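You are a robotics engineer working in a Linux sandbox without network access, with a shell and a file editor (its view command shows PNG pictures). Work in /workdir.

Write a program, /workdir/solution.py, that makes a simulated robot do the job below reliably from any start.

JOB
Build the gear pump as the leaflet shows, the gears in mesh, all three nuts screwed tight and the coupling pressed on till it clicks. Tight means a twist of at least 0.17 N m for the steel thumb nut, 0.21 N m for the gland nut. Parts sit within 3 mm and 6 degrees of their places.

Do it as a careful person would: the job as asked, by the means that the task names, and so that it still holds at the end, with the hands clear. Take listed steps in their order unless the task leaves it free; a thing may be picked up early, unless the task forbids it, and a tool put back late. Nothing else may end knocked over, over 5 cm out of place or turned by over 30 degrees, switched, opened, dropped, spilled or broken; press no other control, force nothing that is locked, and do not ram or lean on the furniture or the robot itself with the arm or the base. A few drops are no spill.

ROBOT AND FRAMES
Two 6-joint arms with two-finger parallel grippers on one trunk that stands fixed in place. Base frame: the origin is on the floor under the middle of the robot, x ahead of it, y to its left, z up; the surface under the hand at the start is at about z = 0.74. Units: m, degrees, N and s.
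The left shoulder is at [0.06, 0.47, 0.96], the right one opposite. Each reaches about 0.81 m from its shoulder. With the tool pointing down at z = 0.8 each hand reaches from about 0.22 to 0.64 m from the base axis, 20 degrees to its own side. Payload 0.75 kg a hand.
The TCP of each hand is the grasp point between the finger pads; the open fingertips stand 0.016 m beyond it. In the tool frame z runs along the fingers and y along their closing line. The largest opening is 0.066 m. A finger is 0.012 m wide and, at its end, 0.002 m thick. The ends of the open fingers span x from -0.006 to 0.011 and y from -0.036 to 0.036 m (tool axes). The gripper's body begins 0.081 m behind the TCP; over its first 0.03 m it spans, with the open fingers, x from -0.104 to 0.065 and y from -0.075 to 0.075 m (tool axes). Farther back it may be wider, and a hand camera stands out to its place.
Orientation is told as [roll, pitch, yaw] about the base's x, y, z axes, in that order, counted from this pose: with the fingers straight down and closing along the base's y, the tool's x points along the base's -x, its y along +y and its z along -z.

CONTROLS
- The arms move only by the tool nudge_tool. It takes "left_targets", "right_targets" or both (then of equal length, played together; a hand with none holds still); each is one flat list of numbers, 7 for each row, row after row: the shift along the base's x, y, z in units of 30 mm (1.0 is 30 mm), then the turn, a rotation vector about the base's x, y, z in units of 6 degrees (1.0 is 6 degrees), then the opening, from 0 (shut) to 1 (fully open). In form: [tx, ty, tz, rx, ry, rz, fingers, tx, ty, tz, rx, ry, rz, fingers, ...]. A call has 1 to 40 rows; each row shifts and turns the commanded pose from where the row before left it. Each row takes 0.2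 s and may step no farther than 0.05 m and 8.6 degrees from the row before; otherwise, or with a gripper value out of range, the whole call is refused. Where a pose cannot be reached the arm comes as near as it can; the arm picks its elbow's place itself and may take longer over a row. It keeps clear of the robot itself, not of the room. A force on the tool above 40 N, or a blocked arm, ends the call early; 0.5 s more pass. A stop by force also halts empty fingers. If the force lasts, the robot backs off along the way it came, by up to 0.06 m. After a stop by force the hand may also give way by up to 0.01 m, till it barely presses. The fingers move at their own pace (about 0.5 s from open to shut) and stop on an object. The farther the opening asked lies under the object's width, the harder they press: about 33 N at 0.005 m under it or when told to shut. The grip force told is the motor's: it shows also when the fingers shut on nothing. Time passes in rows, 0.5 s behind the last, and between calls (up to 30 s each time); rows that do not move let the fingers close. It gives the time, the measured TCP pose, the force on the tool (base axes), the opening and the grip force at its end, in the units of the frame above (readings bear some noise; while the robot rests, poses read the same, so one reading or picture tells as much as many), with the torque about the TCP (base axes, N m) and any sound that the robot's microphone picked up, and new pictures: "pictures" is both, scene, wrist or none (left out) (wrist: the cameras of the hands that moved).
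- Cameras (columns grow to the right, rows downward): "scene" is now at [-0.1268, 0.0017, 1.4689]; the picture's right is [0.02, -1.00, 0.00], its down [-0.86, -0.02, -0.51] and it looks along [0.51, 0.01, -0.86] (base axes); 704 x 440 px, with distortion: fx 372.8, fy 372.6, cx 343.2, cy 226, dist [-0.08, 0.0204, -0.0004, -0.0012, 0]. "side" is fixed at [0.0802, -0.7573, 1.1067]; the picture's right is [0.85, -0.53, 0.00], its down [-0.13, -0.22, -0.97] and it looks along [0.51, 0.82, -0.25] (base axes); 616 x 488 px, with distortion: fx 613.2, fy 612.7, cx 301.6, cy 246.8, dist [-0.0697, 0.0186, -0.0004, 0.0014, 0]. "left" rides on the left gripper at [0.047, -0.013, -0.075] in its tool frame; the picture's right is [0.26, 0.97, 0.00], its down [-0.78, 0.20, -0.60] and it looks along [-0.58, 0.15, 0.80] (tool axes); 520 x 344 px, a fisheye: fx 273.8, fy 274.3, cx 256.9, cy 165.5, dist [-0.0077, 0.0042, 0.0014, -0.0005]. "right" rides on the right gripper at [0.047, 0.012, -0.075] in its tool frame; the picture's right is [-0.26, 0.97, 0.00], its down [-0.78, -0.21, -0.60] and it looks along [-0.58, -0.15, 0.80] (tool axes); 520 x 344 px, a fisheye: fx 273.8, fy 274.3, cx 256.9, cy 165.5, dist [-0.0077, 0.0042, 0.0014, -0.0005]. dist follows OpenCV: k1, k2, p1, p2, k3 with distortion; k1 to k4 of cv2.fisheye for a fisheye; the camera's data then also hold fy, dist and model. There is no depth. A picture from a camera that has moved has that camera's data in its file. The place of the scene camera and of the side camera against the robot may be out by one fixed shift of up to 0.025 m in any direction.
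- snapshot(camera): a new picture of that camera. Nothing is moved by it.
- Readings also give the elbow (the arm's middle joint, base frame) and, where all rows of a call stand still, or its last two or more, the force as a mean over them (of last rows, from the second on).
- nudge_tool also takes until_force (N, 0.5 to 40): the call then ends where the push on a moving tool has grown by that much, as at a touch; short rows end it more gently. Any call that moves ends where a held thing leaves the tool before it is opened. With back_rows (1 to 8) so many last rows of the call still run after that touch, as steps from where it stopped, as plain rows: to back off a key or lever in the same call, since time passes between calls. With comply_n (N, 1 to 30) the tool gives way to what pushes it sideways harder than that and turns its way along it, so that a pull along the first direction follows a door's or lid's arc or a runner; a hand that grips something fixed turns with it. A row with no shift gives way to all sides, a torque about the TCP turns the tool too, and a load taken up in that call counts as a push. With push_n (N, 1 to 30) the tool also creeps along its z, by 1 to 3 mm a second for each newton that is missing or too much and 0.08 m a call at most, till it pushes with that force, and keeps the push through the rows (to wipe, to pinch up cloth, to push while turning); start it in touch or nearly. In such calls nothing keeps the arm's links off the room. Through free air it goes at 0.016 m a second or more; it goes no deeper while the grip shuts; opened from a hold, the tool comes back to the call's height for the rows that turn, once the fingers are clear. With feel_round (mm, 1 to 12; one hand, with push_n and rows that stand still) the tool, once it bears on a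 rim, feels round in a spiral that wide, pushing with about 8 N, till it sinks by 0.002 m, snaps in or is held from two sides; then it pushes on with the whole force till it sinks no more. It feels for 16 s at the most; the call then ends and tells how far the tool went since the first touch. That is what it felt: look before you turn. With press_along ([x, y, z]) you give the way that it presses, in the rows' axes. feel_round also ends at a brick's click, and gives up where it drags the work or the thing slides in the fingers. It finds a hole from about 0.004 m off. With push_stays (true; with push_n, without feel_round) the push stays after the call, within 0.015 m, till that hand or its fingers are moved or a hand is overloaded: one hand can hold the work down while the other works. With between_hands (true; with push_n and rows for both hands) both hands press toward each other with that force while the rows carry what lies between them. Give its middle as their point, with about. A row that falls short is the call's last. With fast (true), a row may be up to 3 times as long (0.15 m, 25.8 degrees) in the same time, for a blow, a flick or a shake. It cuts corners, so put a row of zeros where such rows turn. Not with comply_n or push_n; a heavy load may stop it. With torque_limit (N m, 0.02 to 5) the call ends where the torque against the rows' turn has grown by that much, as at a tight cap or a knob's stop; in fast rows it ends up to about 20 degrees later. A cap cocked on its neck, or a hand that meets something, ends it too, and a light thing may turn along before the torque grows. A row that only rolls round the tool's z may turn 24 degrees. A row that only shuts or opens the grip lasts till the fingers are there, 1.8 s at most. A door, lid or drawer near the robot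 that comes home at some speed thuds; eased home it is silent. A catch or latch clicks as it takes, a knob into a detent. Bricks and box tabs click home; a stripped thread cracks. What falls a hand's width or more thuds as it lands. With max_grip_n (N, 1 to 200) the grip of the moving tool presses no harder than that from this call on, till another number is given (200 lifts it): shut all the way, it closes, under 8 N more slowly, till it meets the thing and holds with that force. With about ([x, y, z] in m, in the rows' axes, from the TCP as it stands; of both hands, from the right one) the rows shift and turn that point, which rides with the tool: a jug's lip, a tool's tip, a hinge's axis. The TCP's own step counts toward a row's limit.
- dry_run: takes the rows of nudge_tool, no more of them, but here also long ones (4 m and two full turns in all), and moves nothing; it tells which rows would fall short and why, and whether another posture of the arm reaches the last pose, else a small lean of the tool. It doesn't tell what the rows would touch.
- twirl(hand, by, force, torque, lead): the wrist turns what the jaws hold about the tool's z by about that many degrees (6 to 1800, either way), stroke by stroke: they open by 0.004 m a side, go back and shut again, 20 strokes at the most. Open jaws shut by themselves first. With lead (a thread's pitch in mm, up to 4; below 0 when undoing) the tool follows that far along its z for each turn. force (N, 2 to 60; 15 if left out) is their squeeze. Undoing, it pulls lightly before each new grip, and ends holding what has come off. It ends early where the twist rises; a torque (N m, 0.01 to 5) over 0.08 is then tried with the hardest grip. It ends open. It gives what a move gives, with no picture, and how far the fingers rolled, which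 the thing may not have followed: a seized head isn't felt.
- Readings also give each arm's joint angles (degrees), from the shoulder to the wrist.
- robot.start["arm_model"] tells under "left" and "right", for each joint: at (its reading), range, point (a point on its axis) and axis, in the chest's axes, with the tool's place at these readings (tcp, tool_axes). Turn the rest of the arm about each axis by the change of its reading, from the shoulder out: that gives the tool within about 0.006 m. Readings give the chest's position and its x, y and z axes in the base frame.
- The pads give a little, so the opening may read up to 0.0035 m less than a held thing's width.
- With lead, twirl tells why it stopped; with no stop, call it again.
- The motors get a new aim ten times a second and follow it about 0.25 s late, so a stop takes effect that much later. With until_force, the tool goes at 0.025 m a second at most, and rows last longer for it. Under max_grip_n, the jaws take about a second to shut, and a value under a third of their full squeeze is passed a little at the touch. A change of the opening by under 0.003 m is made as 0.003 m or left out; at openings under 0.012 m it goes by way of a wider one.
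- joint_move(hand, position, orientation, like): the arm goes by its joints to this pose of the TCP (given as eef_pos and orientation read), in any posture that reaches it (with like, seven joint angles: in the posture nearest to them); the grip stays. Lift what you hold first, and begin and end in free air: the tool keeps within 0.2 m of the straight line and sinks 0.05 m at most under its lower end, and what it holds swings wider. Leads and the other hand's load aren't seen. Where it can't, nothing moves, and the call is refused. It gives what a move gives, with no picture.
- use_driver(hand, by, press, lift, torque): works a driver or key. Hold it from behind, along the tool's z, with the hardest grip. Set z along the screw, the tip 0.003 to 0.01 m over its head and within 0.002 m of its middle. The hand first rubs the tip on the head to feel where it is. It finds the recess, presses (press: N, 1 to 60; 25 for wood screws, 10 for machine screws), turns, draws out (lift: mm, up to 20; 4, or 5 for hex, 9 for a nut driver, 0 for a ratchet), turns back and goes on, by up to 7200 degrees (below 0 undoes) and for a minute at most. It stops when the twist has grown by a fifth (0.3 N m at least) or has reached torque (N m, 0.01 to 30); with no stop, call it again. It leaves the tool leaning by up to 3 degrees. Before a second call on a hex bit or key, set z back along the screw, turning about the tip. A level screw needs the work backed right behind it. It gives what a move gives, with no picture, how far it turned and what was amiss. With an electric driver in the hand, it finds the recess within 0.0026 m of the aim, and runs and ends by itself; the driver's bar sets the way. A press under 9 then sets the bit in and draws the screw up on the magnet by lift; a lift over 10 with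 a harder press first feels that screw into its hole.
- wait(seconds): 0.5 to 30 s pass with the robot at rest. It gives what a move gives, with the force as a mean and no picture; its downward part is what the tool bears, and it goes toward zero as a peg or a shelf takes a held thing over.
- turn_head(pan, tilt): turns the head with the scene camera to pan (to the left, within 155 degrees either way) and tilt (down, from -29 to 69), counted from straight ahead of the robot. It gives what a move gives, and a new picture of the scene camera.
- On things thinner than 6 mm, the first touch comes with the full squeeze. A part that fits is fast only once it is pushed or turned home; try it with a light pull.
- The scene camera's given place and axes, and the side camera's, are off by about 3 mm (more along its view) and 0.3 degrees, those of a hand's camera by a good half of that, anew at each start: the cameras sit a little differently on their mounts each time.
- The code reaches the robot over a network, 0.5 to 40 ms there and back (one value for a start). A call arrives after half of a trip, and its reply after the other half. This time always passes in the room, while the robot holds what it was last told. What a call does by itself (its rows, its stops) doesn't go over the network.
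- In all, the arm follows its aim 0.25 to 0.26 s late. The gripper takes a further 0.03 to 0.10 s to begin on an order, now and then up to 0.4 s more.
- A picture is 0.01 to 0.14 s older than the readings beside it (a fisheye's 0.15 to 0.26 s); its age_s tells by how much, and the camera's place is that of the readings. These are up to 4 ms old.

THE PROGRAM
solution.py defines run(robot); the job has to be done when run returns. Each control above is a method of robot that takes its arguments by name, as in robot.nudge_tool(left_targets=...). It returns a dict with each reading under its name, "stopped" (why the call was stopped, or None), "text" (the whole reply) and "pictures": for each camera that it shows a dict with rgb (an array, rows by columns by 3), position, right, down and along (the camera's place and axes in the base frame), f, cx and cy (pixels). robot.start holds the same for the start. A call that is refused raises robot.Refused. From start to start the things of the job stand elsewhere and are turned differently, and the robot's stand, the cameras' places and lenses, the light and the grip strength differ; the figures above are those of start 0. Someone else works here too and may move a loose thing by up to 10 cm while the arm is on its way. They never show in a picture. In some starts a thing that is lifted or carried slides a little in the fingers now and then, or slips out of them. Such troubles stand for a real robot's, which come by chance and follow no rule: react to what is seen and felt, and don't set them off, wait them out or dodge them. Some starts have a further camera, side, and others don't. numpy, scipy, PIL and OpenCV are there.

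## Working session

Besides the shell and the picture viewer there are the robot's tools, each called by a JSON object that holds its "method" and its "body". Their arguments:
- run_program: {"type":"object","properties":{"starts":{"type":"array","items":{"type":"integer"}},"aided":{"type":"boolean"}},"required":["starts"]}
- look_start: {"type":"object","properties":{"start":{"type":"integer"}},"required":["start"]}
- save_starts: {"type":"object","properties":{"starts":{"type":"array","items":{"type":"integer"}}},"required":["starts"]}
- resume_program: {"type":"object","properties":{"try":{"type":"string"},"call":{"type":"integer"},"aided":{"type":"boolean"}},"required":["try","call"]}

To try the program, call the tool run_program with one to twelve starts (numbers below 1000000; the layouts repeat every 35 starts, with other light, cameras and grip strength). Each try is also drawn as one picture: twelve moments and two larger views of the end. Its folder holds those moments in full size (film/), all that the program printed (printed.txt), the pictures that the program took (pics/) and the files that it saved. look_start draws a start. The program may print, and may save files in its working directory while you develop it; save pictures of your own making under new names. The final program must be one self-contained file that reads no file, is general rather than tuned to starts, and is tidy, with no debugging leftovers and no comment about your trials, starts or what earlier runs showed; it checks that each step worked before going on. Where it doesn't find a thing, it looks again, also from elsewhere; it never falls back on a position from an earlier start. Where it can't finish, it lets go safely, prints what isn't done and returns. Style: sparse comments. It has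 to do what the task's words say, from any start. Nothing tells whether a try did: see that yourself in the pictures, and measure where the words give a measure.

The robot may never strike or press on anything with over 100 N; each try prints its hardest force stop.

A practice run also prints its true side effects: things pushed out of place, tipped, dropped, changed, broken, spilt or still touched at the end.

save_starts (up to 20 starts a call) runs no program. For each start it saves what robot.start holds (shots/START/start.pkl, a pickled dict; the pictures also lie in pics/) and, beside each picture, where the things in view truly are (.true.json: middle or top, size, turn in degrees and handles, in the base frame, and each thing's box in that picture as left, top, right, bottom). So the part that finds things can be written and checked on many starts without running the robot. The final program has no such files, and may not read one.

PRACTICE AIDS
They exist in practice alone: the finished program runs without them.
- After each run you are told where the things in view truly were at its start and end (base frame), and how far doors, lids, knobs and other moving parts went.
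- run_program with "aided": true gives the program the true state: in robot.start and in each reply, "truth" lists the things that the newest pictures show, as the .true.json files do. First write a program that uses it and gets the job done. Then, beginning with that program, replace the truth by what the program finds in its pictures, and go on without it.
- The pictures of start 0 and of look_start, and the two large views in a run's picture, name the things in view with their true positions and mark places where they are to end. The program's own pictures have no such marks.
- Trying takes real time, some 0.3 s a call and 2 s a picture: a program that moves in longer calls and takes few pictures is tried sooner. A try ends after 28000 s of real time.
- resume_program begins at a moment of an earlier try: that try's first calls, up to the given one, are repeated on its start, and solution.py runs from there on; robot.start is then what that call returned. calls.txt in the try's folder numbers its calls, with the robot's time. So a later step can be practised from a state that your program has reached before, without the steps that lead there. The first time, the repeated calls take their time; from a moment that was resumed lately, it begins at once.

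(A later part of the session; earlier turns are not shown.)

View /workdir/start0/pics/000_scene.png

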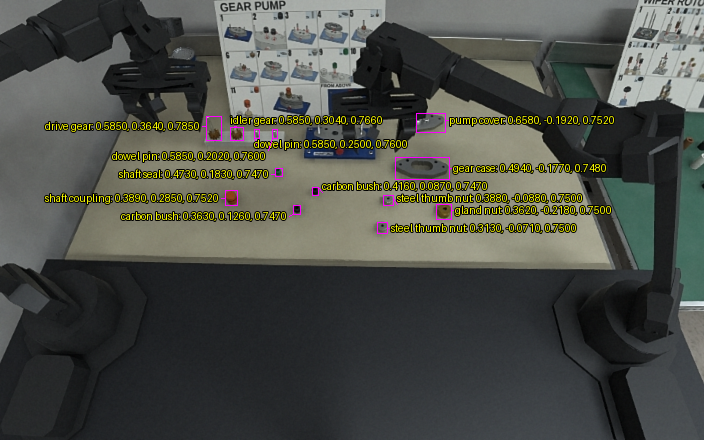

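```bash
cd /workdir && cat shots/0/pics/000_scene.true.json | head -c 3500; ls runs | tail -20; cat runs/042_start0/log.txt | head -150
```

```text
{"time_s": 0.0, "things": [{"name": "dowel pin", "centre": [0.585, 0.25, 0.76], "size": [0.008, 0.008, 0.037], "yaw": -90.0, "tilt": 0, "foot_top_z": [0.742, 0.779], "box": [254, 129, 259, 138]}, {"name": "dowel pin", "centre": [0.585, 0.202, 0.76], "size": [0.008, 0.008, 0.037], "yaw": -90.0, "tilt": 0, "foot_top_z": [0.742, 0.779], "box": [272, 129, 277, 138]}, {"name": "carbon bush", "centre": [0.416, 0.087, 0.747], "size": [0.016, 0.015, 0.014], "yaw": -119.0, "tilt": 0, "foot_top_z": [0.74, 0.754], "box": [312, 187, 318, 195]}, {"name": "carbon bush", "centre": [0.363, 0.126, 0.747], "size": [0.016, 0.015, 0.014], "yaw": -54.0, "tilt": 0, "foot_top_z": [0.74, 0.754], "box": [293, 205, 300, 214]}, {"name": "gear case", "centre": [0.494, -0.177, 0.748], "size": [0.134, 0.056, 0.016], "yaw": -93.0, "tilt": 0, "foot_top_z": [0.74, 0.756], "box": [395, 157, 449, 179]}, {"name": "drive gear", "centre": [0.585, 0.364, 0.785], "size": [0.03, 0.028, 0.082], "yaw": -79.0, "tilt": 0, "foot_top_z": [0.744, 0.826], "box": [206, 116, 221, 140]}, {"name": "idler gear", "centre": [0.585, 0.304, 0.766], "size": [0.03, 0.028, 0.044], "yaw": -79.0, "tilt": 0, "foot_top_z": [0.744, 0.787], "box": [230, 127, 243, 140]}, {"name": "pump cover", "centre": [0.658, -0.192, 0.752], "size": [0.134, 0.056, 0.024], "yaw": -77.0, "tilt": 0, "foot_top_z": [0.74, 0.764], "box": [416, 113, 445, 132]}, {"name": "shaft seal", "centre": [0.473, 0.183, 0.747], "size": [0.015, 0.014, 0.014], "yaw": -88.0, "tilt": 0, "foot_top_z": [0.74, 0.754], "box": [275, 168, 282, 176]}, {"name": "steel thumb nut", "centre": [0.388, -0.088, 0.75], "size": [0.022, 0.022, 0.02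], "yaw": -84.0, "tilt": 0, "foot_top_z": [0.74, 0.76], "box": [383, 195, 393, 205]}, {"name": "steel thumb nut", "centre": [0.313, -0.071, 0.75], "size": [0.022, 0.022, 0.02], "yaw": -68.0, "tilt": 0, "foot_top_z": [0.74, 0.76], "box": [377, 222, 387, 233]}, {"name": "gland nut", "centre": [0.362, -0.218, 0.75], "size": [0.03, 0.03, 0.02], "yaw": -69.0, "tilt": 0, "foot_top_z": [0.74, 0.76], "box": [436, 204, 451, 219]}, {"name": "shaft coupling", "centre": [0.389, 0.285, 0.752], "size": [0.025, 0.025, 0.024], "yaw": -64.0, "tilt": 0, "foot_top_z": [0.74, 0.764], "box": [225, 190, 237, 205]}]}023_start3
024_start0
025_start0
026_start0
027_start0
028_start0
029_start0
030_start0
031_start0
032_start2
033_start0
034_start0
035_start0
036_start0
037_start0
038_start0
039_start0
040_start0
041_start0
042_start0
   fit gland nut [ 0.11 -1.35 -1.29 -0.    0.02  0.4 ] 0.81 112 pic 1
   fit gland nut [ 0.58 -0.54 -0.55 -0.05  0.04  0.05] 0.74 120 pic 2
   fit gland nut [ 0.28  0.31  0.06 -0.    0.    0.03] 0.75 129 pic 3
  shut     #744 t1244 [-1.48 -0.72 -0.82] [-0.15  0.01  0.18] F [-2. -3.  3.] w 29.0 32.8
   fit held gland nut [ 0.07 -0.3  -0.1  -0.13 -0.34 -0.  ] 0.84 108 pic 4
  put      #752 t1256 [-0.12  1.58 -1.49] [ 0.12  0.07 -0.07] F [-2. -5.  4.] w 29.0 32.9
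STATE relayed call 757
range 0.3172093053762824 -79.68279069462372
   fit gland nut [ 0.44  1.59 -1.17  0.01  0.04 -0.01] 0.71 97 pic 5
   fit gland nut [-0.06  0.11  0.05 -0.03  0.    0.02] 0.69 110 pic 6
   fit gland nut [ 0.06 -0.17  0.36 -0.02 -0.05  0.04] 0.66 107 pic 7
  shut     #766 t1280 [ 0.01 -1.77  2.75] [-0.59 -0.08 -0.07] F [-1.  2.  3.] w 28.7 33.5
   fit held gland nut [ 0.58 -0.25 -0.28 -0.19 -0.31 -0.  ] 0.73 95 pic 8
   fit held gland nut [-0.43  0.16 -0.54  1.39  1.84  0.  ] 0.29 37 pic 9
   down18 #775 [-1.1 -1.9 18.6] [ 0.1  0.1 -0. ] -1.0
   down10 #776 [-1.6 -1.8 11.7] [ 0.  -0.2 -0.2] 3.0
   down5  #777 [-0.4  0.2  5.5] [ 0.1 -0.  -0.2] 1.0
   down0  #778 [-0.5  1.2  1.1] [-0.2 -0.1  0.3] 4.0
   down-4 #779 [ 0.7  0.1 -2.4] [-0.4 -0.5 -0.1] 3.0
([0.0, 1.0], -86.0, 2, [88.0, 109.0])
   down-10 #782 [ 0.4  0.3 -9. ] [-0.1 -0.1 -0.1] 2.0
([0.0, 1.0], -86.0, 1, [83.0, 104.0])
   down-16 #784 [  0.4   0.8 -12.6] [-0.3 -0.1  0.2] 6.0
([1.0, 1.0], -86.0, 0, [79.0, 99.0])
   down-21 #786 [  0.9   0.9 -12.8] [-0.2 -0.3  0.1] 11.0
([1.0, 1.0], -85.0, 0, [79.0, 99.0])
STATE gland_on call 786
  turn   #787 t1307 [0.6 0.2 3.5] lag -0.0 F [-15.   9.   4.] M [0.09, -0.3, 0.09] 27.8 30.5 ([1.0, 1.0], -125.0, 0, [79.0, 99.0])
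   fit gland nut [ 0.32  1.31  0.58 -0.14  0.12  0.  ] 0.23 33 pic 14
     seen [ 0.    0.   84.23  0.    0.    0.  ]
  turn   #792 t1316 [0.4 0.6 0.8] lag -0.3 F [-12.   6.  -1.] M [0.08, -0.36, 0.05] 28.4 33.3 ([1.0, 1.0], 146.0, 0, [79.0, 99.0])
  turn   #796 t1324 [0.6 1.4 1.3] lag -0.1 F [-15.  10.   3.] M [0.12, -0.26, 0.03] 29.0 33.1 ([1.0, 1.0], 65.0, 0, [79.0, 99.0])
  turn   #800 t1333 [0.6 1.  0.8] lag -0.4 F [-13.   8.   2.] M [0.13, -0.36, 0.04] 29.0 32.8 ([1.0, 1.0], -18.0, 0, [78.0, 98.0])
  turn   #804 t1342 [0.7 0.8 1. ] lag -0.3 F [-18.  11.   4.] M [0.13, -0.3, 0.05] 28.4 33.4 ([1.0, 1.0], -95.0, 0, [78.0, 98.0])
   fit gland nut [ 0.19  1.4  -0.29 -0.06  0.01 -0.  ] 0.25 35 pic 15
     seen [ 0.    0.   83.34  0.    0.    0.  ]
  turn   #809 t1351 [0.7 0.5 0.9] lag -0.4 F [-7.  4.  3.] M [0.18, -0.1, 0.03] 29.0 33.2 ([1.0, 1.0], -177.0, 0, [78.0, 98.0])
  turn   #813 t1360 [0.4 1.  0.8] lag -0.4 F [-16.   8.   2.] M [-0.01, -0.39, 0.11] 29.0 32.9 ([1.0, 1.0], 101.0, 0, [77.0, 97.0])
  turn   #817 t1369 [0.7 0.2 1.8] lag -0.2 F [-18.  11.   5.] M [0.08, -0.34, 0.17] 28.1 33.4 ([1.0, 1.0], 24.0, 0, [77.0, 97.0])
  turn   #821 t1377 [0.5 1.3 0.3] lag -0.2 F [-21.  14.   5.] M [0.15, -0.22, 0.02] 28.7 33.1 ([1.0, 1.0], -55.0, 0, [77.0, 97.0])
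   fit gland nut [ 0.4   1.35 -0.64 -0.07 -0.02  0.  ] 0.27 40 pic 16
     seen [ 0.    0.   82.45  0.    0.    0.  ]
  turn   #826 t1386 [ 0.8 -1.4 -0.1] lag -0.0 F [-14.   7.   0.] M [0.03, -0.29, 0.12] 28.4 33.4 ([1.0, 1.0], -126.0, 0, [76.0, 96.0])
  turn   #830 t1394 [ 0.6 -0.4  0.1] lag 0.2 F [-12.   7.  -0.] M [0.09, -0.34, 0.1] 28.4 33.3 ([1.0, 1.0], 146.0, 0, [76.0, 96.0])
  turn   #834 t1402 [ 0.7 -1.   1.2] lag -0.1 F [-11.   4.   0.] M [0.05, -0.38, 0.08] 28.7 33.4 ([1.0, 1.0], 63.0, 0, [76.0, 96.0])
  turn   #838 t1411 [ 0.4  0.5 -0.3] lag -0.3 F [-15.   8.   3.] M [0.08, -0.33, 0.06] 29.0 32.7 ([1.0, 1.0], -20.0, 0, [75.0, 95.0])
   fit gland nut [ 0.14  1.86 -1.1  -0.11 -0.1   0.  ] 0.32 47 pic 17
     seen [ 0.    0.   81.56  0.    0.    0.  ]
  turn   #843 t1420 [ 0.8 -0.2 -0.1] lag 0.8 F [-14.   8.   2.] M [0.14, -0.32, 0.27] 28.4 33.0 ([1.0, 1.0], -94.0, 0, [75.0, 95.0])
   fit gland nut [ 0.18  1.92 -1.16 -0.01 -0.11 -0.  ] 0.29 41 pic 18
     seen [ 0.    0.   81.34  0.    0.    0.  ]
  turn   #848 t1429 [ 0.8 -0.8  2.9] lag 0.3 F [-16.   8.   3.] M [0.0, -0.2, 0.18] 28.7 32.6 ([1.0, 1.0], -107.0, 0, [75.0, 95.0])
   fit gland nut [ 0.15  1.92 -1.04  0.04 -0.08  0.  ] 0.29 43 pic 19
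     seen [ 0.    0.   81.34  0.    0.    0.  ]
  turn   #853 t1438 [ 1.3 -3.7  7.8] lag 0.4 F [-12.   7.   6.] M [0.1, -0.13, 0.12] 7.0 33.2 ([1.0, 1.0], -107.0, 0, [75.0, 95.0])
   fit gland nut [ 0.14  1.75 -0.13 -0.01  0.01  0.  ] 0.28 41 pic 20
     seen [ 0.    0.   81.34  0.    0.    0.  ]
  turn   #858 t1447 [ 1.2 -3.9  7.1] lag 0.7 F [-13.   8.   5.] M [-0.03, -0.13, 0.09] 7.0 33.5 ([1.0, 1.0], -107.0, 0, [75.0, 95.0])
   fit gland nut [ 0.07  1.83 -0.87 -0.02 -0.01  0.  ] 0.3 42 pic 21
     seen [ 0.    0.   81.34  0.    0.    0.  ]
  turn   #863 t1456 [ 1.1 -3.9  6.2] lag 0.4 F [-14.   8.   5.] M [0.03, -0.22, 0.17] 7.0 32.8 ([1.0, 1.0], -108.0, 0, [75.0, 95.0])
   fit gland nut [ 0.38  1.6  -0.19 -0.04 -0.03 -0.  ] 0.25 37 pic 22
     seen [ 0.    0.   81.34  0.    0.    0.  ]
  turn   #868 t1466 [ 1.  -4.3  7.5] lag 0.4 F [-12.   7.   5.] M [0.04, -0.17, 0.14] 7.0 33.2 ([1.0, 1.0], -108.0, 0, [75.0, 95.0])
   fit gland nut [ 0.45  1.8  -0.02 -0.01 -0.06 -0.  ] 0.26 39 pic 23
     seen [ 0.    0.   81.34  0.    0.    0.  ]
  turn   #873 t1475 [ 1.1 -3.5  7.4] lag 0.6 F [-13.   7.   4.] M [0.08, -0.17, 0.06] 7.0 32.6 ([1.0, 1.0], -108.0, 0, [75.0, 95.0])
   fit gland nut [ 0.07  1.89 -0.88 -0.14 -0.02 -0.  ] 0.28 38 pic 24
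     seen [ 0.    0.   81.34  0.    0.    0.  ]
  turn   #878 t1484 [ 0.7 -3.1  7. ] lag 0.5 F [-12.   7.   4.] M [0.06, -0.14, 0.11] 7.0 33.4 ([1.0, 1.0], -108.0, 0, [75.0, 95.0])
   fit gland nut [ 0.55  1.09 -0.41 -0.04 -0.05 -0.  ] 0.2 30 pic 25
     seen [ 0.    0.   81.34  0.    0.    0.  ]
  turn   #883 t1494 [ 1.1 -4.9  7.9] lag 0.4 F [-11.   6.   4.] M [0.02, -0.23, 0.11] 7.0 33.3 ([1.0, 1.0], -108.0, 0, [75.0, 95.0])
   fit gland nut [ 0.27  1.21 -0.19 -0.03 -0.07 -0.  ] 0.22 33 pic 26
     seen [ 0.    0.   81.34  0.    0.    0.  ]
  turn   #888 t1504 [ 0.6 -2.4  8.3] lag 0.4 F [-11.   6.   3.] M [-0.01, -0.17, 0.1] 7.0 33.0 ([1.0, 1.0], -108.0, 0, [75.0, 95.0])
   fit gland nut [ 0.14  2.08  0.2  -0.09 -0.13 -0.  ] 0.26 39 pic 27
     seen [ 0.    0.   81.34  0.    0.    0.  ]
  turn   #893 t1513 [ 1.  -2.6  7.9] lag 0.6 F [-14.   7.   5.] M [0.1, -0.13, 0.08] 7.0 33.0 ([1.0, 1.0], -108.0, 0, [75.0, 95.0])
   fit gland nut [ 0.67  1.27 -0.62 -0.07  0.01 -0.  ] 0.22 32 pic 28
     seen [ 0.    0.   81.34  0.    0.    0.  ]
  turn   #898 t1523 [ 1.3 -2.   9.1] lag 0.8 F [-15.   9.   8.] M [0.04, -0.08, 0.08] 6.7 33.1 ([1.0, 1.0], -108.0, 0, [75.0, 95.0])
   fit gland nut [ 0.3   1.83 -0.86 -0.01 -0.04  0.  ] 0.3 45 pic 29
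     seen [ 0.    0.   81.34  0.    0.    0.  ]
  turn   #903 t1531 [ 0.8 -3.2  8.2] lag 0.4 F [-12.   6.   6.] M [0.02, -0.21, 0.06] 6.7 32.7 ([1.0, 1.0], -108.0, 0, [75.0, 95.0])
   fit gland nut [ 0.33  1.21 -0.13 -0.05  0.03  0.  ] 0.21 31 pic 30
     seen [ 0.    0.   81.34  0.    0.    0.  ]
  turn   #908 t1541 [ 0.8 -2.6  7.8] lag 0.9 F [-12.   7.   5.] M [0.05, -0.14, 0.1] 6.7 33.3 ([1.0, 1.0], -108.0, 0, [75.0, 95.0])
   fit gland nut [ 0.32  1.88 -0.95 -0.08 -0.   -0.  ] 0.27 37 pic 31
     seen [ 0.    0.   81.34  0.    0.    0.  ]
STATE gland call 911
   fit shaft coupling [ 0.34 -0.3  -0.17  0.07 -0.01  0.17] 0.79 109 pic 32
   fit shaft coupling [ 0.06  0.46  0.18  0.11 -0.06  0.02] 0.79 129 pic 33
   fit shaft coupling [ 0.09  0.09  0.06  0.05 -0.04 -0.13] 0.81 133 pic 34
  shut     #920 t1557 [ 2.57 -1.68 -0.83] [ 0.16 -0.38  0.24] F [1. 0. 1.] w 23.8 32.6
   fit held shaft coupling [ 0.22 -0.19 -0.03  0.3  -0.53 -0.  ] 0.9 100 pic 35
   fit held shaft coupling [ 0.25  0.09 -0.12  0.66 -0.32 -0.  ] 0.75 85 pic 36
STATE coupling_over call 929
   near   #930 [-3.  -0.6  3.7] [ 0.2 -0.1 -0.2] 4.0
   land   #931 [-1.8 -0.8 -0.2] [-0.5 -0.2  0.1] 5.0
   rake   #932 [-1.2 -0.7 -0.2] [-0.5 -0.3  0. ] 6.0
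   rake   #933 [ 1.   0.8 -2.9] [-0.4 -0.2  0.1] 4.0
   in     #934 [ 1.   0.7 -2.9] [-0.4 -0.2  0.1] 4.0
([0.0, 1.0], -3.0, 2, [109.0, 134.0])
   F0     #935 [ 1.5  0.5 -3.6] [-0.2 -0.3  0.2] 5.0
[-2.9  3.   4.9] 0.0238 ([1.0, 1.0], -3.0, 1, [108.0, 133.0])
   F3     #936 [ 0.7  0.8 -5.9] [-0.1 -0.4 -0.2] 8.0
[-0.3  0.7  7.7] 0.0238 ([0.0, 1.0], -3.0, 1, [106.0, 131.0])
   F6     #937 [ 1.   0.5 -7.4] [-0.4 -0.4 -0.2] 10.0
[-3.1  2.5  9.5] 0.0238 ([0.0, 1.0], -3.0, 2, [105.0, 130.0])
   F9     #938 [ 0.8  0.6 -7.8] [-0.1 -0.3 -0.1] 13.0
[-4.2  3.4 12.7] 0.0238 ([0.0, 1.0], -3.0, 1, [104.0, 129.0])
   F12    #939 [ 1.2  0.8 -8.6] [-0.2 -0.3 -0. ] 16.0
[-4.5  3.4 15.8] 0.0238 ([0.0, 1.0], -3.0, 2, [104.0, 128.0])
   # 940 nudge_tool None | heard: snap
   F16    #940 [  2.1   0.7 -13.8] [-0.2 -0.2 -0. ] 23.0
[ 3.7 -2.8 23.3] 0.0238 ([1.0, 1.0], -3.0, 1, [99.0, 123.0])
   F20    #941 [  2.5   0.7 -14.3] [-0.3 -0.5 -0. ] 29.0
[-4.5  4.2 28.7] 0.0238 ([1.0, 1.0], -4.0, 0, [99.0, 123.0])
   F24    #942 [  2.2   0.8 -15.3] [-0.3 -0.3  0.1] 33.0
[-7.   4.8 33.2] 0.0238 ([1.0, 1.0], -4.0, 1, [99.0, 123.0])
([1.0, 1.0], -4.0, 2, [99.0, 124.0])
```

```bash
cd /workdir && grep -v "^   fit" runs/039_start0/log.txt | tail -32; echo; grep -v "^   fit" runs/040_start0/log.txt | head -70 | cut -c1-190
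```

```text
  lim 0.2 #487 t823 [ 0.4 -0.3  0.7] h -32.3 F [10. -8. -1.] M [0.28, 0.14, 0.29] 20.6 ([0.0, 0.0], -11.0, 0, [68.0, 88.0])
  back   #490 t827 [-0.1 -0.1 -0.1] h -9.9 F [ 12. -11.  -2.] M [0.19, 0.07, 0.14] 20.9 ([0.0, 0.0], -12.0, 0, [68.0, 88.0])
  lim 0.25 #491 t832 [-0.1 -0.   0.1] h -32.9 F [10. -8.  0.] M [0.33, 0.05, 0.31] 20.6 ([0.0, 0.0], -12.0, 0, [68.0, 88.0])
  back   #494 t836 [-0.5 -0.3 -0.8] h -9.9 F [ 11. -11.  -2.] M [0.25, 0.17, 0.23] 20.9 ([0.0, 0.0], -12.0, 0, [68.0, 88.0])
  lim 0.3 #495 t840 [ 0.1  0.1 -0.8] h -32.7 F [ 5. -4.  0.] M [-0.05, -0.32, 0.29] 20.6 ([0.0, 0.0], -13.0, 0, [68.0, 88.0])
  back   #498 t844 [-0.7 -0.1 -0.4] h -9.9 F [ 6. -5. -3.] M [-0.13, -0.23, -0.11] 20.9 ([0.0, 0.0], -13.0, 0, [68.0, 88.0])
  lim 0.35 #499 t850 [-0.4  0.1 -0.4] h -32.7 F [ 6. -6. -0.] M [-0.03, -0.32, 0.21] 20.6 ([0.0, 0.0], -13.0, 0, [68.0, 88.0])
  back   #502 t854 [-1.8  0.1 -1.2] h -10.0 F [ 7. -5. -3.] M [-0.05, -0.26, -0.11] 20.9 ([0.0, 0.0], -14.0, 0, [68.0, 88.0])
  lim 0.4 #503 t861 [-0.6  0.5 -1.2] h -32.4 F [10. -7. -0.] M [0.08, 0.07, 0.23] 20.3 ([0.0, 0.0], -14.0, 0, [68.0, 88.0])
  back   #506 t865 [-1.   0.1 -1.2] h -9.8 F [ 9. -8. -2.] M [0.14, -0.16, 0.07] 20.6 ([0.0, 0.0], -14.0, 0, [68.0, 88.0])
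  lim 0.5 #507 t869 [-0.3  0.3 -1.2] h -32.7 F [ 14. -10.  -1.] M [0.24, 0.14, 0.21] 20.3 ([0.0, 0.0], -15.0, 0, [68.0, 88.0])
  done   #510 t873 [-3.6 -1.3 27.4] h -33.5 F [ 1. -1. -6.] M [-0.08, -0.19, 0.01] 30.4 ([0.0, 0.0], -15.0, 0, [68.0, 88.0])
shaft seal 0.27937272306691663 -107.0057673743096
  shut     #520 t886 [-3.74 -2.24 -3.48] [ 0.39  0.41 -0.29] F [-2.  1.  4.] w 13.9 32.8
   near   #529 [-2.3 -3.8  3.5] [-0.1  0.  -0.3] 1.0
   land   #530 [-1.6 -2.3 -0.4] [-0.1  0.1 -0.3] 6.0
   rake   #531 [-0.2 -1.8 -0.6] [-0.2 -0.2 -0.5] 7.0
   rake   #532 [ 0.1  1.6 -8.4] [ 0.1  0.3 -0.3] 1.0
   in     #533 [ 0.1  1.6 -8.5] [ 0.1  0.3 -0.3] 2.0
([0.0, 2.0], -20.0, 1, [104.0, 118.0])
   down-10 #535 [ 0.9  0.1 -9.2] [-0.2  0.1 -0.3] 1.0
([0.0, 1.0], -19.0, 2, [103.0, 118.0])
   down-18 #537 [  0.4   0.3 -18.1] [-0.2  0.1  0.1] 3.0
([0.0, 1.0], -19.0, 2, [94.0, 109.0])
   down-26 #539 [  0.2   0.6 -25.6] [-0.   0.1  0.1] 4.0
([0.0, 1.0], -19.0, 2, [87.0, 101.0])
   down-32 #541 [  1.3   0.4 -29.5] [-0.2 -0.3 -0.2] 6.0
([0.0, 1.0], -19.0, 2, [83.0, 97.0])
   down-37 #543 [  2.2   0.6 -29.7] [-0.3 -0.5  0. ] 10.0
([1.0, 1.0], -19.0, 2, [83.0, 97.0])
([0.0, 1.0], -11.0, 0, [77.0, 91.0])
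STATE seal call 547

range 75.90591102225268 5.905911022252684
steel thumb nut 0.3367271498362181 -13.877148494761752
  shut     #558 t941 [ 0.48  0.45 -1.02] [0.02 0.05 0.31] F [-2. -8.  4.] w 20.6 33.1
   near   #567 [-3.5 -0.3  1.9] [ 0.  -0.2  0.3] 3.0
   land   #568 [-1.4 -0.7 -0.8] [ 0.1 -0.4  0.2] 3.0
   rake   #569 [ 0.6 -0.1 -2.1] [ 0.2 -0.5  0.2] 2.0
   press  #570 [ 0.6 -0.2 -6.1] [0.2 0.1 0.2] 6.0
   in     #571 [ 0.7 -0.2 -6.1] [0.2 0.1 0.2] 7.0
([0.0, 0.0], -10.0, 0, [74.0, 94.0])
  turn   #572 t961 [ 1.4  0.  -0.7] lag 0.3 F [-7. -9.  1.] M [0.22, 0.07, 0.12] 20.6 33.1 ([0.0, 0.0], -42.0, 0, [74.0, 94.0])
     seen [ 0.31 -0.01 74.04 -0.09 -0.22  0.  ]
  turn   #577 t969 [-0.1 -0.2  1.2] lag 0.0 F [-10. -12.   1.] M [0.3, 0.06, 0.06] 20.9 33.1 ([0.0, 0.0], -114.0, 0, [74.0, 94.0])
  turn   #581 t976 [ 0.9 -0.2  1. ] lag -0.0 F [ -7. -10.  -0.] M [0.3, -0.02, 0.06] 20.6 33.4 ([0.0, 0.0], 174.0, 0, [73.0, 94.0])
  turn   #585 t982 [ 0.9 -0.   0.9] lag 0.1 F [ -7. -10.   0.] M [0.27, 0.02, 0.09] 20.6 33.2 ([0.0, 0.0], 107.0, 0, [73.0, 93.0])
  turn   #589 t989 [ 2.3 -0.1  0.4] lag 0.4 F [-3. -6. -1.] M [0.23, -0.01, 0.1] 20.9 32.9 ([0.0, 0.0], 33.0, 0, [73.0, 93.0])
     seen [ 0.4  -0.03 73.21 -0.02 -0.18  0.  ]
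  turn   #594 t997 [ 0.5 -0.1 -0.2] lag -0.0 F [-12. -13.   2.] M [0.29, 0.03, 0.06] 20.3 32.9 ([0.0, 0.0], -39.0, 0, [73.0, 93.0])
  turn   #598 t1005 [ 2.   0.1 -0.7] lag -0.1 F [-11. -14.   1.] M [0.29, -0.09, 0.18] 20.6 33.3 ([0.0, 0.0], -104.0, 0, [73.0, 93.0])
  turn   #602 t1012 [ 0.8  0.2 -0.1] lag 0.1 F [-14. -15.   4.] M [0.21, 0.09, 0.11] 20.9 32.5 ([0.0, 0.0], -176.0, 0, [72.0, 93.0])
  turn   #606 t1019 [ 0.7 -0.1 -0.4] lag 0.1 F [-8. -9.  1.] M [0.34, 0.01, 0.05] 20.3 33.1 ([0.0, 0.0], 113.0, 0, [72.0, 92.0])
     seen [ 0.41 -0.17 72.36  0.07 -0.18  0.  ]
  turn   #611 t1027 [2.4 0.1 1.1] lag -0.2 F [ -9. -12.   4.] M [0.34, 0.02, 0.11] 20.3 32.9 ([0.0, 0.0], 48.0, 0, [72.0, 92.0])
  turn   #615 t1034 [1.2 0.1 0.4] lag -0.1 F [-12. -13.   2.] M [0.22, 0.1, 0.04] 20.9 33.2 ([0.0, 0.0], -22.0, 0, [72.0, 92.0])
  turn   #619 t1041 [ 0.7 -0.3 -0.4] lag 0.0 F [ -8. -10.   2.] M [0.28, 0.08, 0.09] 20.3 32.9 ([0.0, 0.0], -96.0, 0, [72.0, 92.0])
  turn   #623 t1048 [ 1.7 -0.1 -0.3] lag -0.1 F [-6. -9.  1.] M [0.27, 0.04, 0.04] 20.6 33.5 ([0.0, 0.0], -163.0, 0, [72.0, 92.0])
     seen [ 0.58 -0.13 71.72 -0.02 -0.2  -0.  ]
  turn   #628 t1056 [ 2.2 -0.  -0.6] lag -0.3 F [ -8. -12.   2.] M [0.31, -0.01, 0.07] 20.9 33.2 ([0.0, 0.0], 127.0, 0, [71.0, 91.0])
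  turn   #632 t1063 [ 2.  -0.2 -0.5] lag -0.2 F [ -9. -11.   0.] M [0.32, 0.02, 0.08] 20.6 33.1 ([0.0, 0.0], 54.0, 0, [71.0, 91.0])
  turn   #636 t1070 [ 1.7 -0.2 -0.2] lag 0.2 F [-6. -9.  1.] M [0.3, 0.07, 0.08] 20.6 32.9 ([0.0, 0.0], -12.0, 0, [71.0, 91.0])
  turn   #640 t1077 [ 1.3  0.  -0.3] lag 0.1 F [ -8. -12.   0.] M [0.27, -0.05, 0.14] 20.6 33.0 ([0.0, 0.0], -80.0, 0, [71.0, 91.0])
     seen [ 0.14  0.02 71.22 -0.09 -0.17 -0.  ]
  turn   #645 t1085 [ 2.   0.2 -0.5] lag -0.1 F [-11. -12.   2.] M [0.19, -0.09, 0.12] 20.6 33.0 ([0.0, 0.0], -156.0, 0, [71.0, 91.0])
  turn   #649 t1092 [ 2.1 -0.2 -0.4] lag 0.2 F [ -7. -10.  -1.] M [0.3, 0.0, 0.04] 20.6 33.1 ([0.0, 0.0], 138.0, 0, [70.0, 90.0])
  turn   #653 t1099 [ 2.7 -0.1 -0.6] lag 0.1 F [-5. -9. -0.] M [0.25, -0.01, 0.12] 20.9 33.2 ([0.0, 0.0], 68.0, 0, [70.0, 90.0])
  turn   #657 t1106 [ 2.   0.1 -0.4] lag 0.1 F [ -7. -10.  -0.] M [0.31, -0.06, 0.09] 20.6 32.6 ([0.0, 0.0], -5.0, 0, [70.0, 90.0])
     seen [ 0.12 -0.19 70.33 -0.   -0.13  0.  ]
  turn   #662 t1114 [ 2.3 -0.1 -0.1] lag -0.4 F [ -9. -11.   1.] M [0.27, 0.04, 0.05] 20.6 33.4 ([0.0, 0.0], -73.0, 0, [70.0, 90.0])
  turn   #666 t1121 [ 1.2 -0.1 -0.5] lag 0.1 F [ -7. -10.   1.] M [0.26, 0.03, 0.07] 20.9 33.5 ([0.0, 0.0], -143.0, 0, [70.0, 90.0])
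  turn   #670 t1128 [1.8 0.  0.4] lag -0.1 F [ -9. -11.   2.] M [0.32, 0.09, 0.12] 20.3 32.8 ([0.0, 0.0], 144.0, 0, [69.0, 89.0])
  turn   #674 t1135 [ 2.2 -0.1 -0.2] lag 0.0 F [ -8. -10.   2.] M [0.31, 0.12, 0.13] 20.6 33.2 ([0.0, 0.0], 78.0, 0, [69.0, 89.0])
     seen [ 0.19 -0.11 69.33 -0.   -0.14  0.  ]
  turn   #679 t1143 [ 1.2  0.  -0.4] lag -0.1 F [-10. -12.   2.] M [0.33, -0.04, 0.12] 20.9 33.0 ([0.0, 0.0], 7.0, 0, [69.0, 89.0])
  turn   #683 t1150 [ 1.4  0.1 -0.9] lag -0.1 F [ -9. -12.   1.] M [0.28, 0.03, 0.08] 20.3 33.4 ([0.0, 0.0], -66.0, 0, [69.0, 89.0])
  turn   #687 t1158 [ 1.3 -0.1 -0.5] lag -0.1 F [-6. -9.  0.] M [0.36, -0.03, 0.08] 20.6 33.0 ([0.0, 0.0], -132.0, 0, [69.0, 89.0])
  turn   #691 t1164 [ 0.1 -0.1 -0.8] lag 0.3 F [ -8. -10.   1.] M [0.23, -0.1, 0.11] 20.9 32.9 ([0.0, 0.0], 159.0, 0, [68.0, 88.0])
     seen [ 0.31 -0.13 68.57 -0.05 -0.14 -0.  ]
  turn   #696 t1172 [ 0.2 -0.2 -1.1] lag 0.1 F [ -9. -12.   2.] M [0.32, 0.1, 0.1] 20.3 33.1 ([0.0, 0.0], 84.0, 0, [68.0, 88.0])
  turn   #700 t1179 [-0.4 -0.4 -0. ] lag 0.3 F [-7. -9.  1.] M [0.22, 0.07, 0.09] 20.6 33.2 ([0.0, 0.0], 17.0, 0, [68.0, 88.0])
  turn   #704 t1186 [-0.8  0.1  0.4] lag 1.6 F [ -8. -12.   2.] M [0.27, 0.03, 0.39] 20.6 33.4 ([0.0, 0.0], -34.0, 0, [68.0, 88.0])
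     seen [ 0.1   0.05 68.08 -0.03 -0.14  0.  ]
  turn   #709 t1194 [0.4 0.1 0.3] lag 1.4 F [ -9. -13.   2.] M [0.28, -0.02, 0.35] 20.6 32.9 ([0.0, 0.0], -37.0, 0, [68.0, 88.0])
     seen [ 0.19 -0.08 68.19 -0.01 -0.13  0.  ]
  turn   #714 t1202 [-0.4 -0.2 -0. ] lag 1.0 F [ -8. -12.   2.] M [0.23, 0.02, 0.34] 20.6 33.3 ([0.0, 0.0], -37.0, 0, [68.0, 88.0])
     seen [ 0.39 -0.26 67.96 -0.1  -0.16 -0.  ]
  turn   #719 t1210 [0.9 0.1 0.8] lag 0.9 F [ -7. -11.   1.] M [0.19, 0.07, 0.3] 20.6 32.9 ([0.0, 0.0], -38.0, 0, [68.0, 88.0])
     seen [ 0.15 -0.16 68.15 -0.04 -0.17  0.  ]
  turn   #724 t1218 [0.6 0.2 0.3] lag 1.0 F [-10. -13.   3.] M [0.19, 0.05, 0.32] 20.6 33.0 ([0.0, 0.0], -38.0, 0, [68.0, 88.0])
     seen [ 0.44 -0.11 68.11  0.   -0.18 -0.  ]
  turn   #729 t1226 [ 0.5 -0.1  0.7] lag 1.0 F [ -8. -12.   1.] M [0.28, 0.05, 0.32] 20.3 32.7 ([0.0, 0.0], -39.0, 0, [68.0, 88.0])
     seen [ 0.13 -0.18 68.24 -0.14 -0.09  0.  ]
STATE nuts call 732
relay [ 0.3  -0.08] 0.22144105994394359 25.0 -32.192844671985426 -13.660714099670468
  shut     #742 t1243 [-1.62 -1.37 -1.59] [-0.26  0.12  0.11] F [-1. -1.  3.] w 29.0 33.2
   # 743 nudge_tool stopped in row 7 (right hand): the held thing left the tool; the commanded pose is now the measured one | stopped in row 7 (right hand): the held thing left the tool; the
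  put      #749 t1255 [-0.32 -0.02 -2.48] [ 0.12 -0.03 -0.14] F [1. 1. 2.] w 0.0 25.5
STATE relayed call 754
gland nut 0.287717104535725 -3.8045228557642514
  shut     #763 t1278 [-1.53 -0.06 -3.41] [ 0.25 -0.16 -0.31] F [-1.  4.  3.] w 0.0 26.3
   down18 #771 [-4.2 -6.3 17.3] [-0.1 -0.2 -0.7] 2.0
   down10 #772 [-1.4 -6.6 12.7] [-0.4 -0.5 -0.4] 3.0
```

```bash
cd /workdir && cat runs/036_start0/log.txt | cut -c1-170 | head -90; echo; cat runs/033_start0/log.txt | cut -c1-170 | head -90
```

```text
in 262 z 0.0 r 0.641 [ 16.7  55.   70.1  61.6  32.5 -84.4] [ 0.01 -3.9  -0.31 -0.1  -0.22  0.62] [ 19.7   5.7 -16.7]
in 263 z 5.9 r 0.623 [ 16.5  51.   77.5  66.9  30.8 -90.7] [-0.12 -3.12 -0.48  0.02 -0.02  0.26] [ 15.7   3.9 -13.5]
in 264 z 6.6 r 0.601 [ 16.1  47.8  84.1  71.9  30.1 -97. ] [-0.07 -2.82 -0.56  0.53 -0.33 -0.06] [ 13.3   3.4 -13.3]
in 265 z 4.9 r 0.583 [  15.7   45.4   89.7   77.4   29.4 -103.5] [-0.11 -3.13 -0.08  0.48 -0.27 -0.1 ] [ 12.9   4.  -13.2]
in 266 z 3.7 r 0.562 [  15.1   42.9   95.7   83.6   29.2 -111.1] [ 0.06 -3.08 -0.37 -0.44 -0.31  1.04] [ 11.3   2.9 -13.3]
lift 267 z 34.8 r 0.56 [  15.1   38.5   96.5   77.    30.  -103.9] [-0.06 -2.6  -0.69  0.46  0.13  0.02] [  7.3   2.8 -12.3]
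lift 268 z 65.0 r 0.561 [ 15.1  34.8  96.2  71.2  31.3 -97.3] [-0.04 -2.97 -1.17 -0.33  0.05  0.86] [  1.3   0.3 -11.9]
   fit pump cover [-0.27 -0.04  0.25  0.15  0.04  0.14] 0.76 323 pic 1
  over   #271 [ -7.6  -4.  158.8] [-0.1  0.1  0.4] [-16. -16.  -7.] [52.4 42.4] [-0.1 -0.3 -2.9 -0.5  0.3  0.5]
   fit cover [ 0.01 -0.   -0.09 -0.04 -0.04 -0.12] 0.7 294 pic 2
   fit jig [-0.38 -1.74  1.15 -0.16 -0.2   0.77] 0.57 30 pic 3
  high   #273 [ -3.   -6.4 126.6] [-0.4  0.1 -0.3] [-12. -10.  -3.] [54.4 44.7] [-0.  -0.8 -2.1 -0.1  0.   0.2]
   fit cover [ 0.05  0.01 -0.04 -0.01 -0.01 -0.01] 0.7 295 pic 4
   fit jig [ 0.13 -0.   -0.57 -0.45 -0.18 -0.  ] 0.69 24 pic 5
  high   #275 [ -1.8  -1.9 126.7] [ 0.8 -0.2 -0. ] [-12. -11.  -3.] [54.8 44.3] [ 0.2 -0.4 -2.5 -0.5 -0.1  0.3]
STATE hover call 275
[[-0.4711987521753823, -0.5250808076672635, -0.7087043681027304, 0.024472792692526335], [-0.7378663284785656, 0.674880949707994, -0.009433187096766459, -0.008258631214966
   up     #276 [-2.3 -1.2  3.7] [-0.  -0.1  0.1] -2.0
   land   #277 [ 1.9 -1.5  0.6] [ 1.2 -1.2 -0.1] 2.0
     aim [0. 0.] [0. 0.] TRUE [0. 0.] tilt 1 foot -82
   up     #278 [0.4 0.2 7.9] [ 0.2 -0.5 -0.2] -11.0
   land   #279 [ 0.6 -0.1 -4.8] [ 0.7 -0.7 -0.2] -0.0
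   TRUE pump cover [  0.   1. 119.] yaw -90.0 tilt 1 z [105. 132.]
   TRUE drive gear [ 0. 13. 71.] yaw -157.0 tilt 0 z [ 30. 112.]
   fit cover [-0.03  0.    0.01 -0.09 -0.03 -0.11] 0.7 296 pic 6
   fit jig [ 0.09 -0.37 -0.09  0.08  0.02  0.24] 0.54 45 pic 7
  z      #280 [  0.4   0.2 106.8] [ 0.5 -0.6 -0.4] [ 1.  1. -1.] [56.9 44.3] [-0.1 -0.9 -1.   0.3 -0.2 -0.5]
  z      #281 [  0.7   0.5 102.4] [ 0.4 -0.1  0.2] [-17. -15.  -3.] [57.8 43.1] [-0.  -0.9 -1.9 -0.5  0.   0.5]
  z      #282 [  2.7   2.2 101. ] [ 0.8 -0.7  0.1] [-15. -15.   0.] [58.2 43. ] [ 0.1 -0.7 -1.1 -0.5 -0.1  0.5]
   fit cover [-0.31 -0.25  0.2  -0.81  0.89 -0.15] 0.7 295 pic 8
   fit jig [ 0.1  -0.04  0.04 -0.01 -0.11 -0.27] 0.68 60 pic 9
   TRUE pump cover [  2.   1. 101.] yaw -90.0 tilt 1 z [ 88. 114.]
  z      #284 [ 1.9  0.8 89.2] [-0.5  0.8 -0.1] [-14. -13.  -2.] [59.2 42.9] [ 0.  -0.6 -2.3 -0.6  0.2  0.5]
  z      #285 [ 0.9  0.2 77.6] [-0.   0.3 -0.1] [ 23.  20. -11.] [59.2 45.6] [-0.  -3.9 -1.  -0.  -0.4 -0.2]
   fit cover [-0.16 -0.03  0.1  -0.05  0.09 -0.19] 0.7 291 pic 10
   fit jig [ 0.36  0.51 -0.13  0.03  0.37  0.22] 0.64 86 pic 11
   TRUE pump cover [ 1.  1. 88.] yaw -90.0 tilt 0 z [ 75. 100.]
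  z      #287 [ 0.8  0.4 76. ] [ 0.2  0.1 -0.4] [ 20.  20. -11.] [59.1 46.2] [-0.  -3.7 -0.9 -0.3 -0.4 -0.3]
  z      #288 [ 0.7  0.8 73.4] [ 0.4 -0.2 -0.2] [-3. -1. -1.] [59.2 46.8] [-0.1 -0.7 -1.3  0.2 -0.1 -0.5]
  z      #289 [ 1.2  1.1 72.9] [ 0.5 -0.3 -0.2] [-9. -9.  2.] [59.3 46.8] [-0.1 -0.3 -2.1  0.2  0.1 -0.4]
  z      #290 [ 0.6  0.7 62.1] [ 0.4 -0.1  0.3] [-14. -13.  -1.] [60.2 46.9] [ 0.1 -0.7 -2.3 -0.9  0.   1. ]
   fit cover [-0.45 -0.52 -0.02 -0.26  0.25 -0.35] 0.64 268 pic 12
   fit jig [ 0.14  0.22  0.47 -0.27  0.45 -0.31] 0.62 152 pic 13
   TRUE pump cover [ 1.  1. 70.] yaw -90.0 tilt 0 z [58. 82.]
  end    #292 [ 1.1  0.9 58.2] [-0.1 -0.  -0.2] [-17. -17.   1.] [60.9 46.2] [ 0.1 -0.9 -1.2 -0.3 -0.7  0.4]
   fit pump cover [ 0.1   0.08  0.33 -0.1   0.51 -0.15] 0.59 88 pic 14
seat [ 0.1   0.08  0.33 -0.1   0.51 -0.15]
   TRUE pump cover [ 1.  1. 70.] yaw -90.0 tilt 0 z [58. 82.]
STATE cover call 298

drive gear 1.5493592711642905 [ 42.    60.51 -18.  ] [ 44.82  52.24  62.97 -35.29  31.91  50.33]
   fit drive gear [ 0.26  1.32 -0.18  0.02  0.03 -0.3 ] 0.54 76 pic 1
   fit drive gear [-0.37 -0.22  0.51 -0.02 -0.09  0.24] 0.62 132 pic 2
   fit drive gear [ 0.17 -0.37  0.18 -0.    0.03 -0.22] 0.66 150 pic 3
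  shut     #196 t284 [ 0.52  0.86 -0.82] [-0.03  0.23 -0.12] F [-8.  4.  3.] w 6.7 33.3
   fit held drive gear [-0.13 -0.05  0.42 -1.08  0.17 -0.81] 0.59 101 pic 4
   fit jig [-0.29  0.02  0.4  -0.14  0.08  0.09] 0.69 25 pic 5
   fit jig [-0.81  0.15  0.14  0.04  0.05 -0.08] 0.56 41 pic 6
   fit held drive gear [-0.14 -0.24  0.06  0.8  -0.36  0.29] 0.57 97 pic 7
   near   #207 [-2.4 -0.6  4.5] [ 0.1 -0.  -0.4] 2.0
   land   #208 [-1.3 -0.4 -0.9] [-0.2 -0.1  0.2] 4.0
   rake   #209 [-1.1 -0.4 -1. ] [-0.3 -0.1  0.2] 4.0
   rake   #210 [-0.8 -0.3 -4.7] [-0.1 -0.   0.1] 2.0
   TRUE drive gear [ 0. 13. 82.] yaw -159.0 tilt 4 z [ 40. 125.]
   up     #211 [ 0.5  0.2 -7.1] [ 0.   0.1 -0.1] -6.0
   down   #212 [-0.2  0.3 -9.8] [0.1 0.4 0. ] 3.0
   down   #213 [ -0.    0.4 -12.8] [0.  0.2 0.1] 2.0
   down   #214 [ -0.    0.1 -16.2] [ 0.1  0.2 -0. ] 6.0
   fit drive gear [-0.08  0.01 -1.    0.01 -0.04 -0.02] 0.74 30 pic 8
   TRUE drive gear [-1. 13. 71.] yaw -159.0 tilt 0 z [ 30. 112.]
phase -86.51348061089355
STATE drive call 218
idler gear 4.306945861031462 [45.   66.49 -2.  ] [ 50.32  62.12  44.77 -43.85  49.89  69.28]
   fit idler gear [ 0.5   1.55  0.38 -0.01 -0.02  0.14] 0.63 77 pic 9
   fit idler gear [-0.23 -0.42  0.56 -0.02 -0.01 -0.01] 0.66 122 pic 10
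   fit idler gear [ 0.12 -0.22  0.31 -0.03 -0.02  0.16] 0.68 135 pic 11
  shut     #228 t329 [ 1.24 -0.08  0.77] [-0.03 -0.04 -0.15] F [-10.   5.   4.] w 7.0 33.4
   fit held idler gear [-0.1  -0.06  0.37 -0.46  0.91 -0.2 ] 0.66 124 pic 12
   fit jig [-0.87 -0.03  0.23  0.02  0.89  0.76] 0.62 25 pic 13
   fit jig [ 0.1  -0.11 -0.3  -0.05 -0.17 -0.24] 0.55 48 pic 14
   fit held idler gear [-0.08 -0.15  0.04 -0.24  0.8   0.03] 0.63 119 pic 15
   near   #239 [-1.8  1.6  3.5] [0.  0.2 0.1] 2.0
   land   #240 [ 0.6 -1.1  0.4] [-0.4 -0.1  0.2] 4.0
   rake   #241 [ 0.2 -1.1 -2.9] [-0.2 -0.   0.1] 3.0
   TRUE idler gear [  0. -13.  65.] yaw -148.0 tilt 3 z [42. 88.]
   up     #242 [ 0.8 -1.  -6. ] [0.  0.3 0. ] -5.0
   down   #243 [ -0.1   0.  -11.6] [ 0.5  0.5 -0.3] 3.0
   down   #244 [  0.5  -0.  -13.2] [-0.1 -0.  -0.2] -7.0
   down   #245 [  1.4  -0.7 -15.7] [-0.2  0.  -0.3] 6.0
   fit idler gear [ 0.03 -0.02 -0.67  0.    0.    0.01] 0.57 9 pic 16
   TRUE idler gear [  0. -12.  52.] yaw -149.0 tilt 0 z [30. 73.]
STATE gears call 251
```

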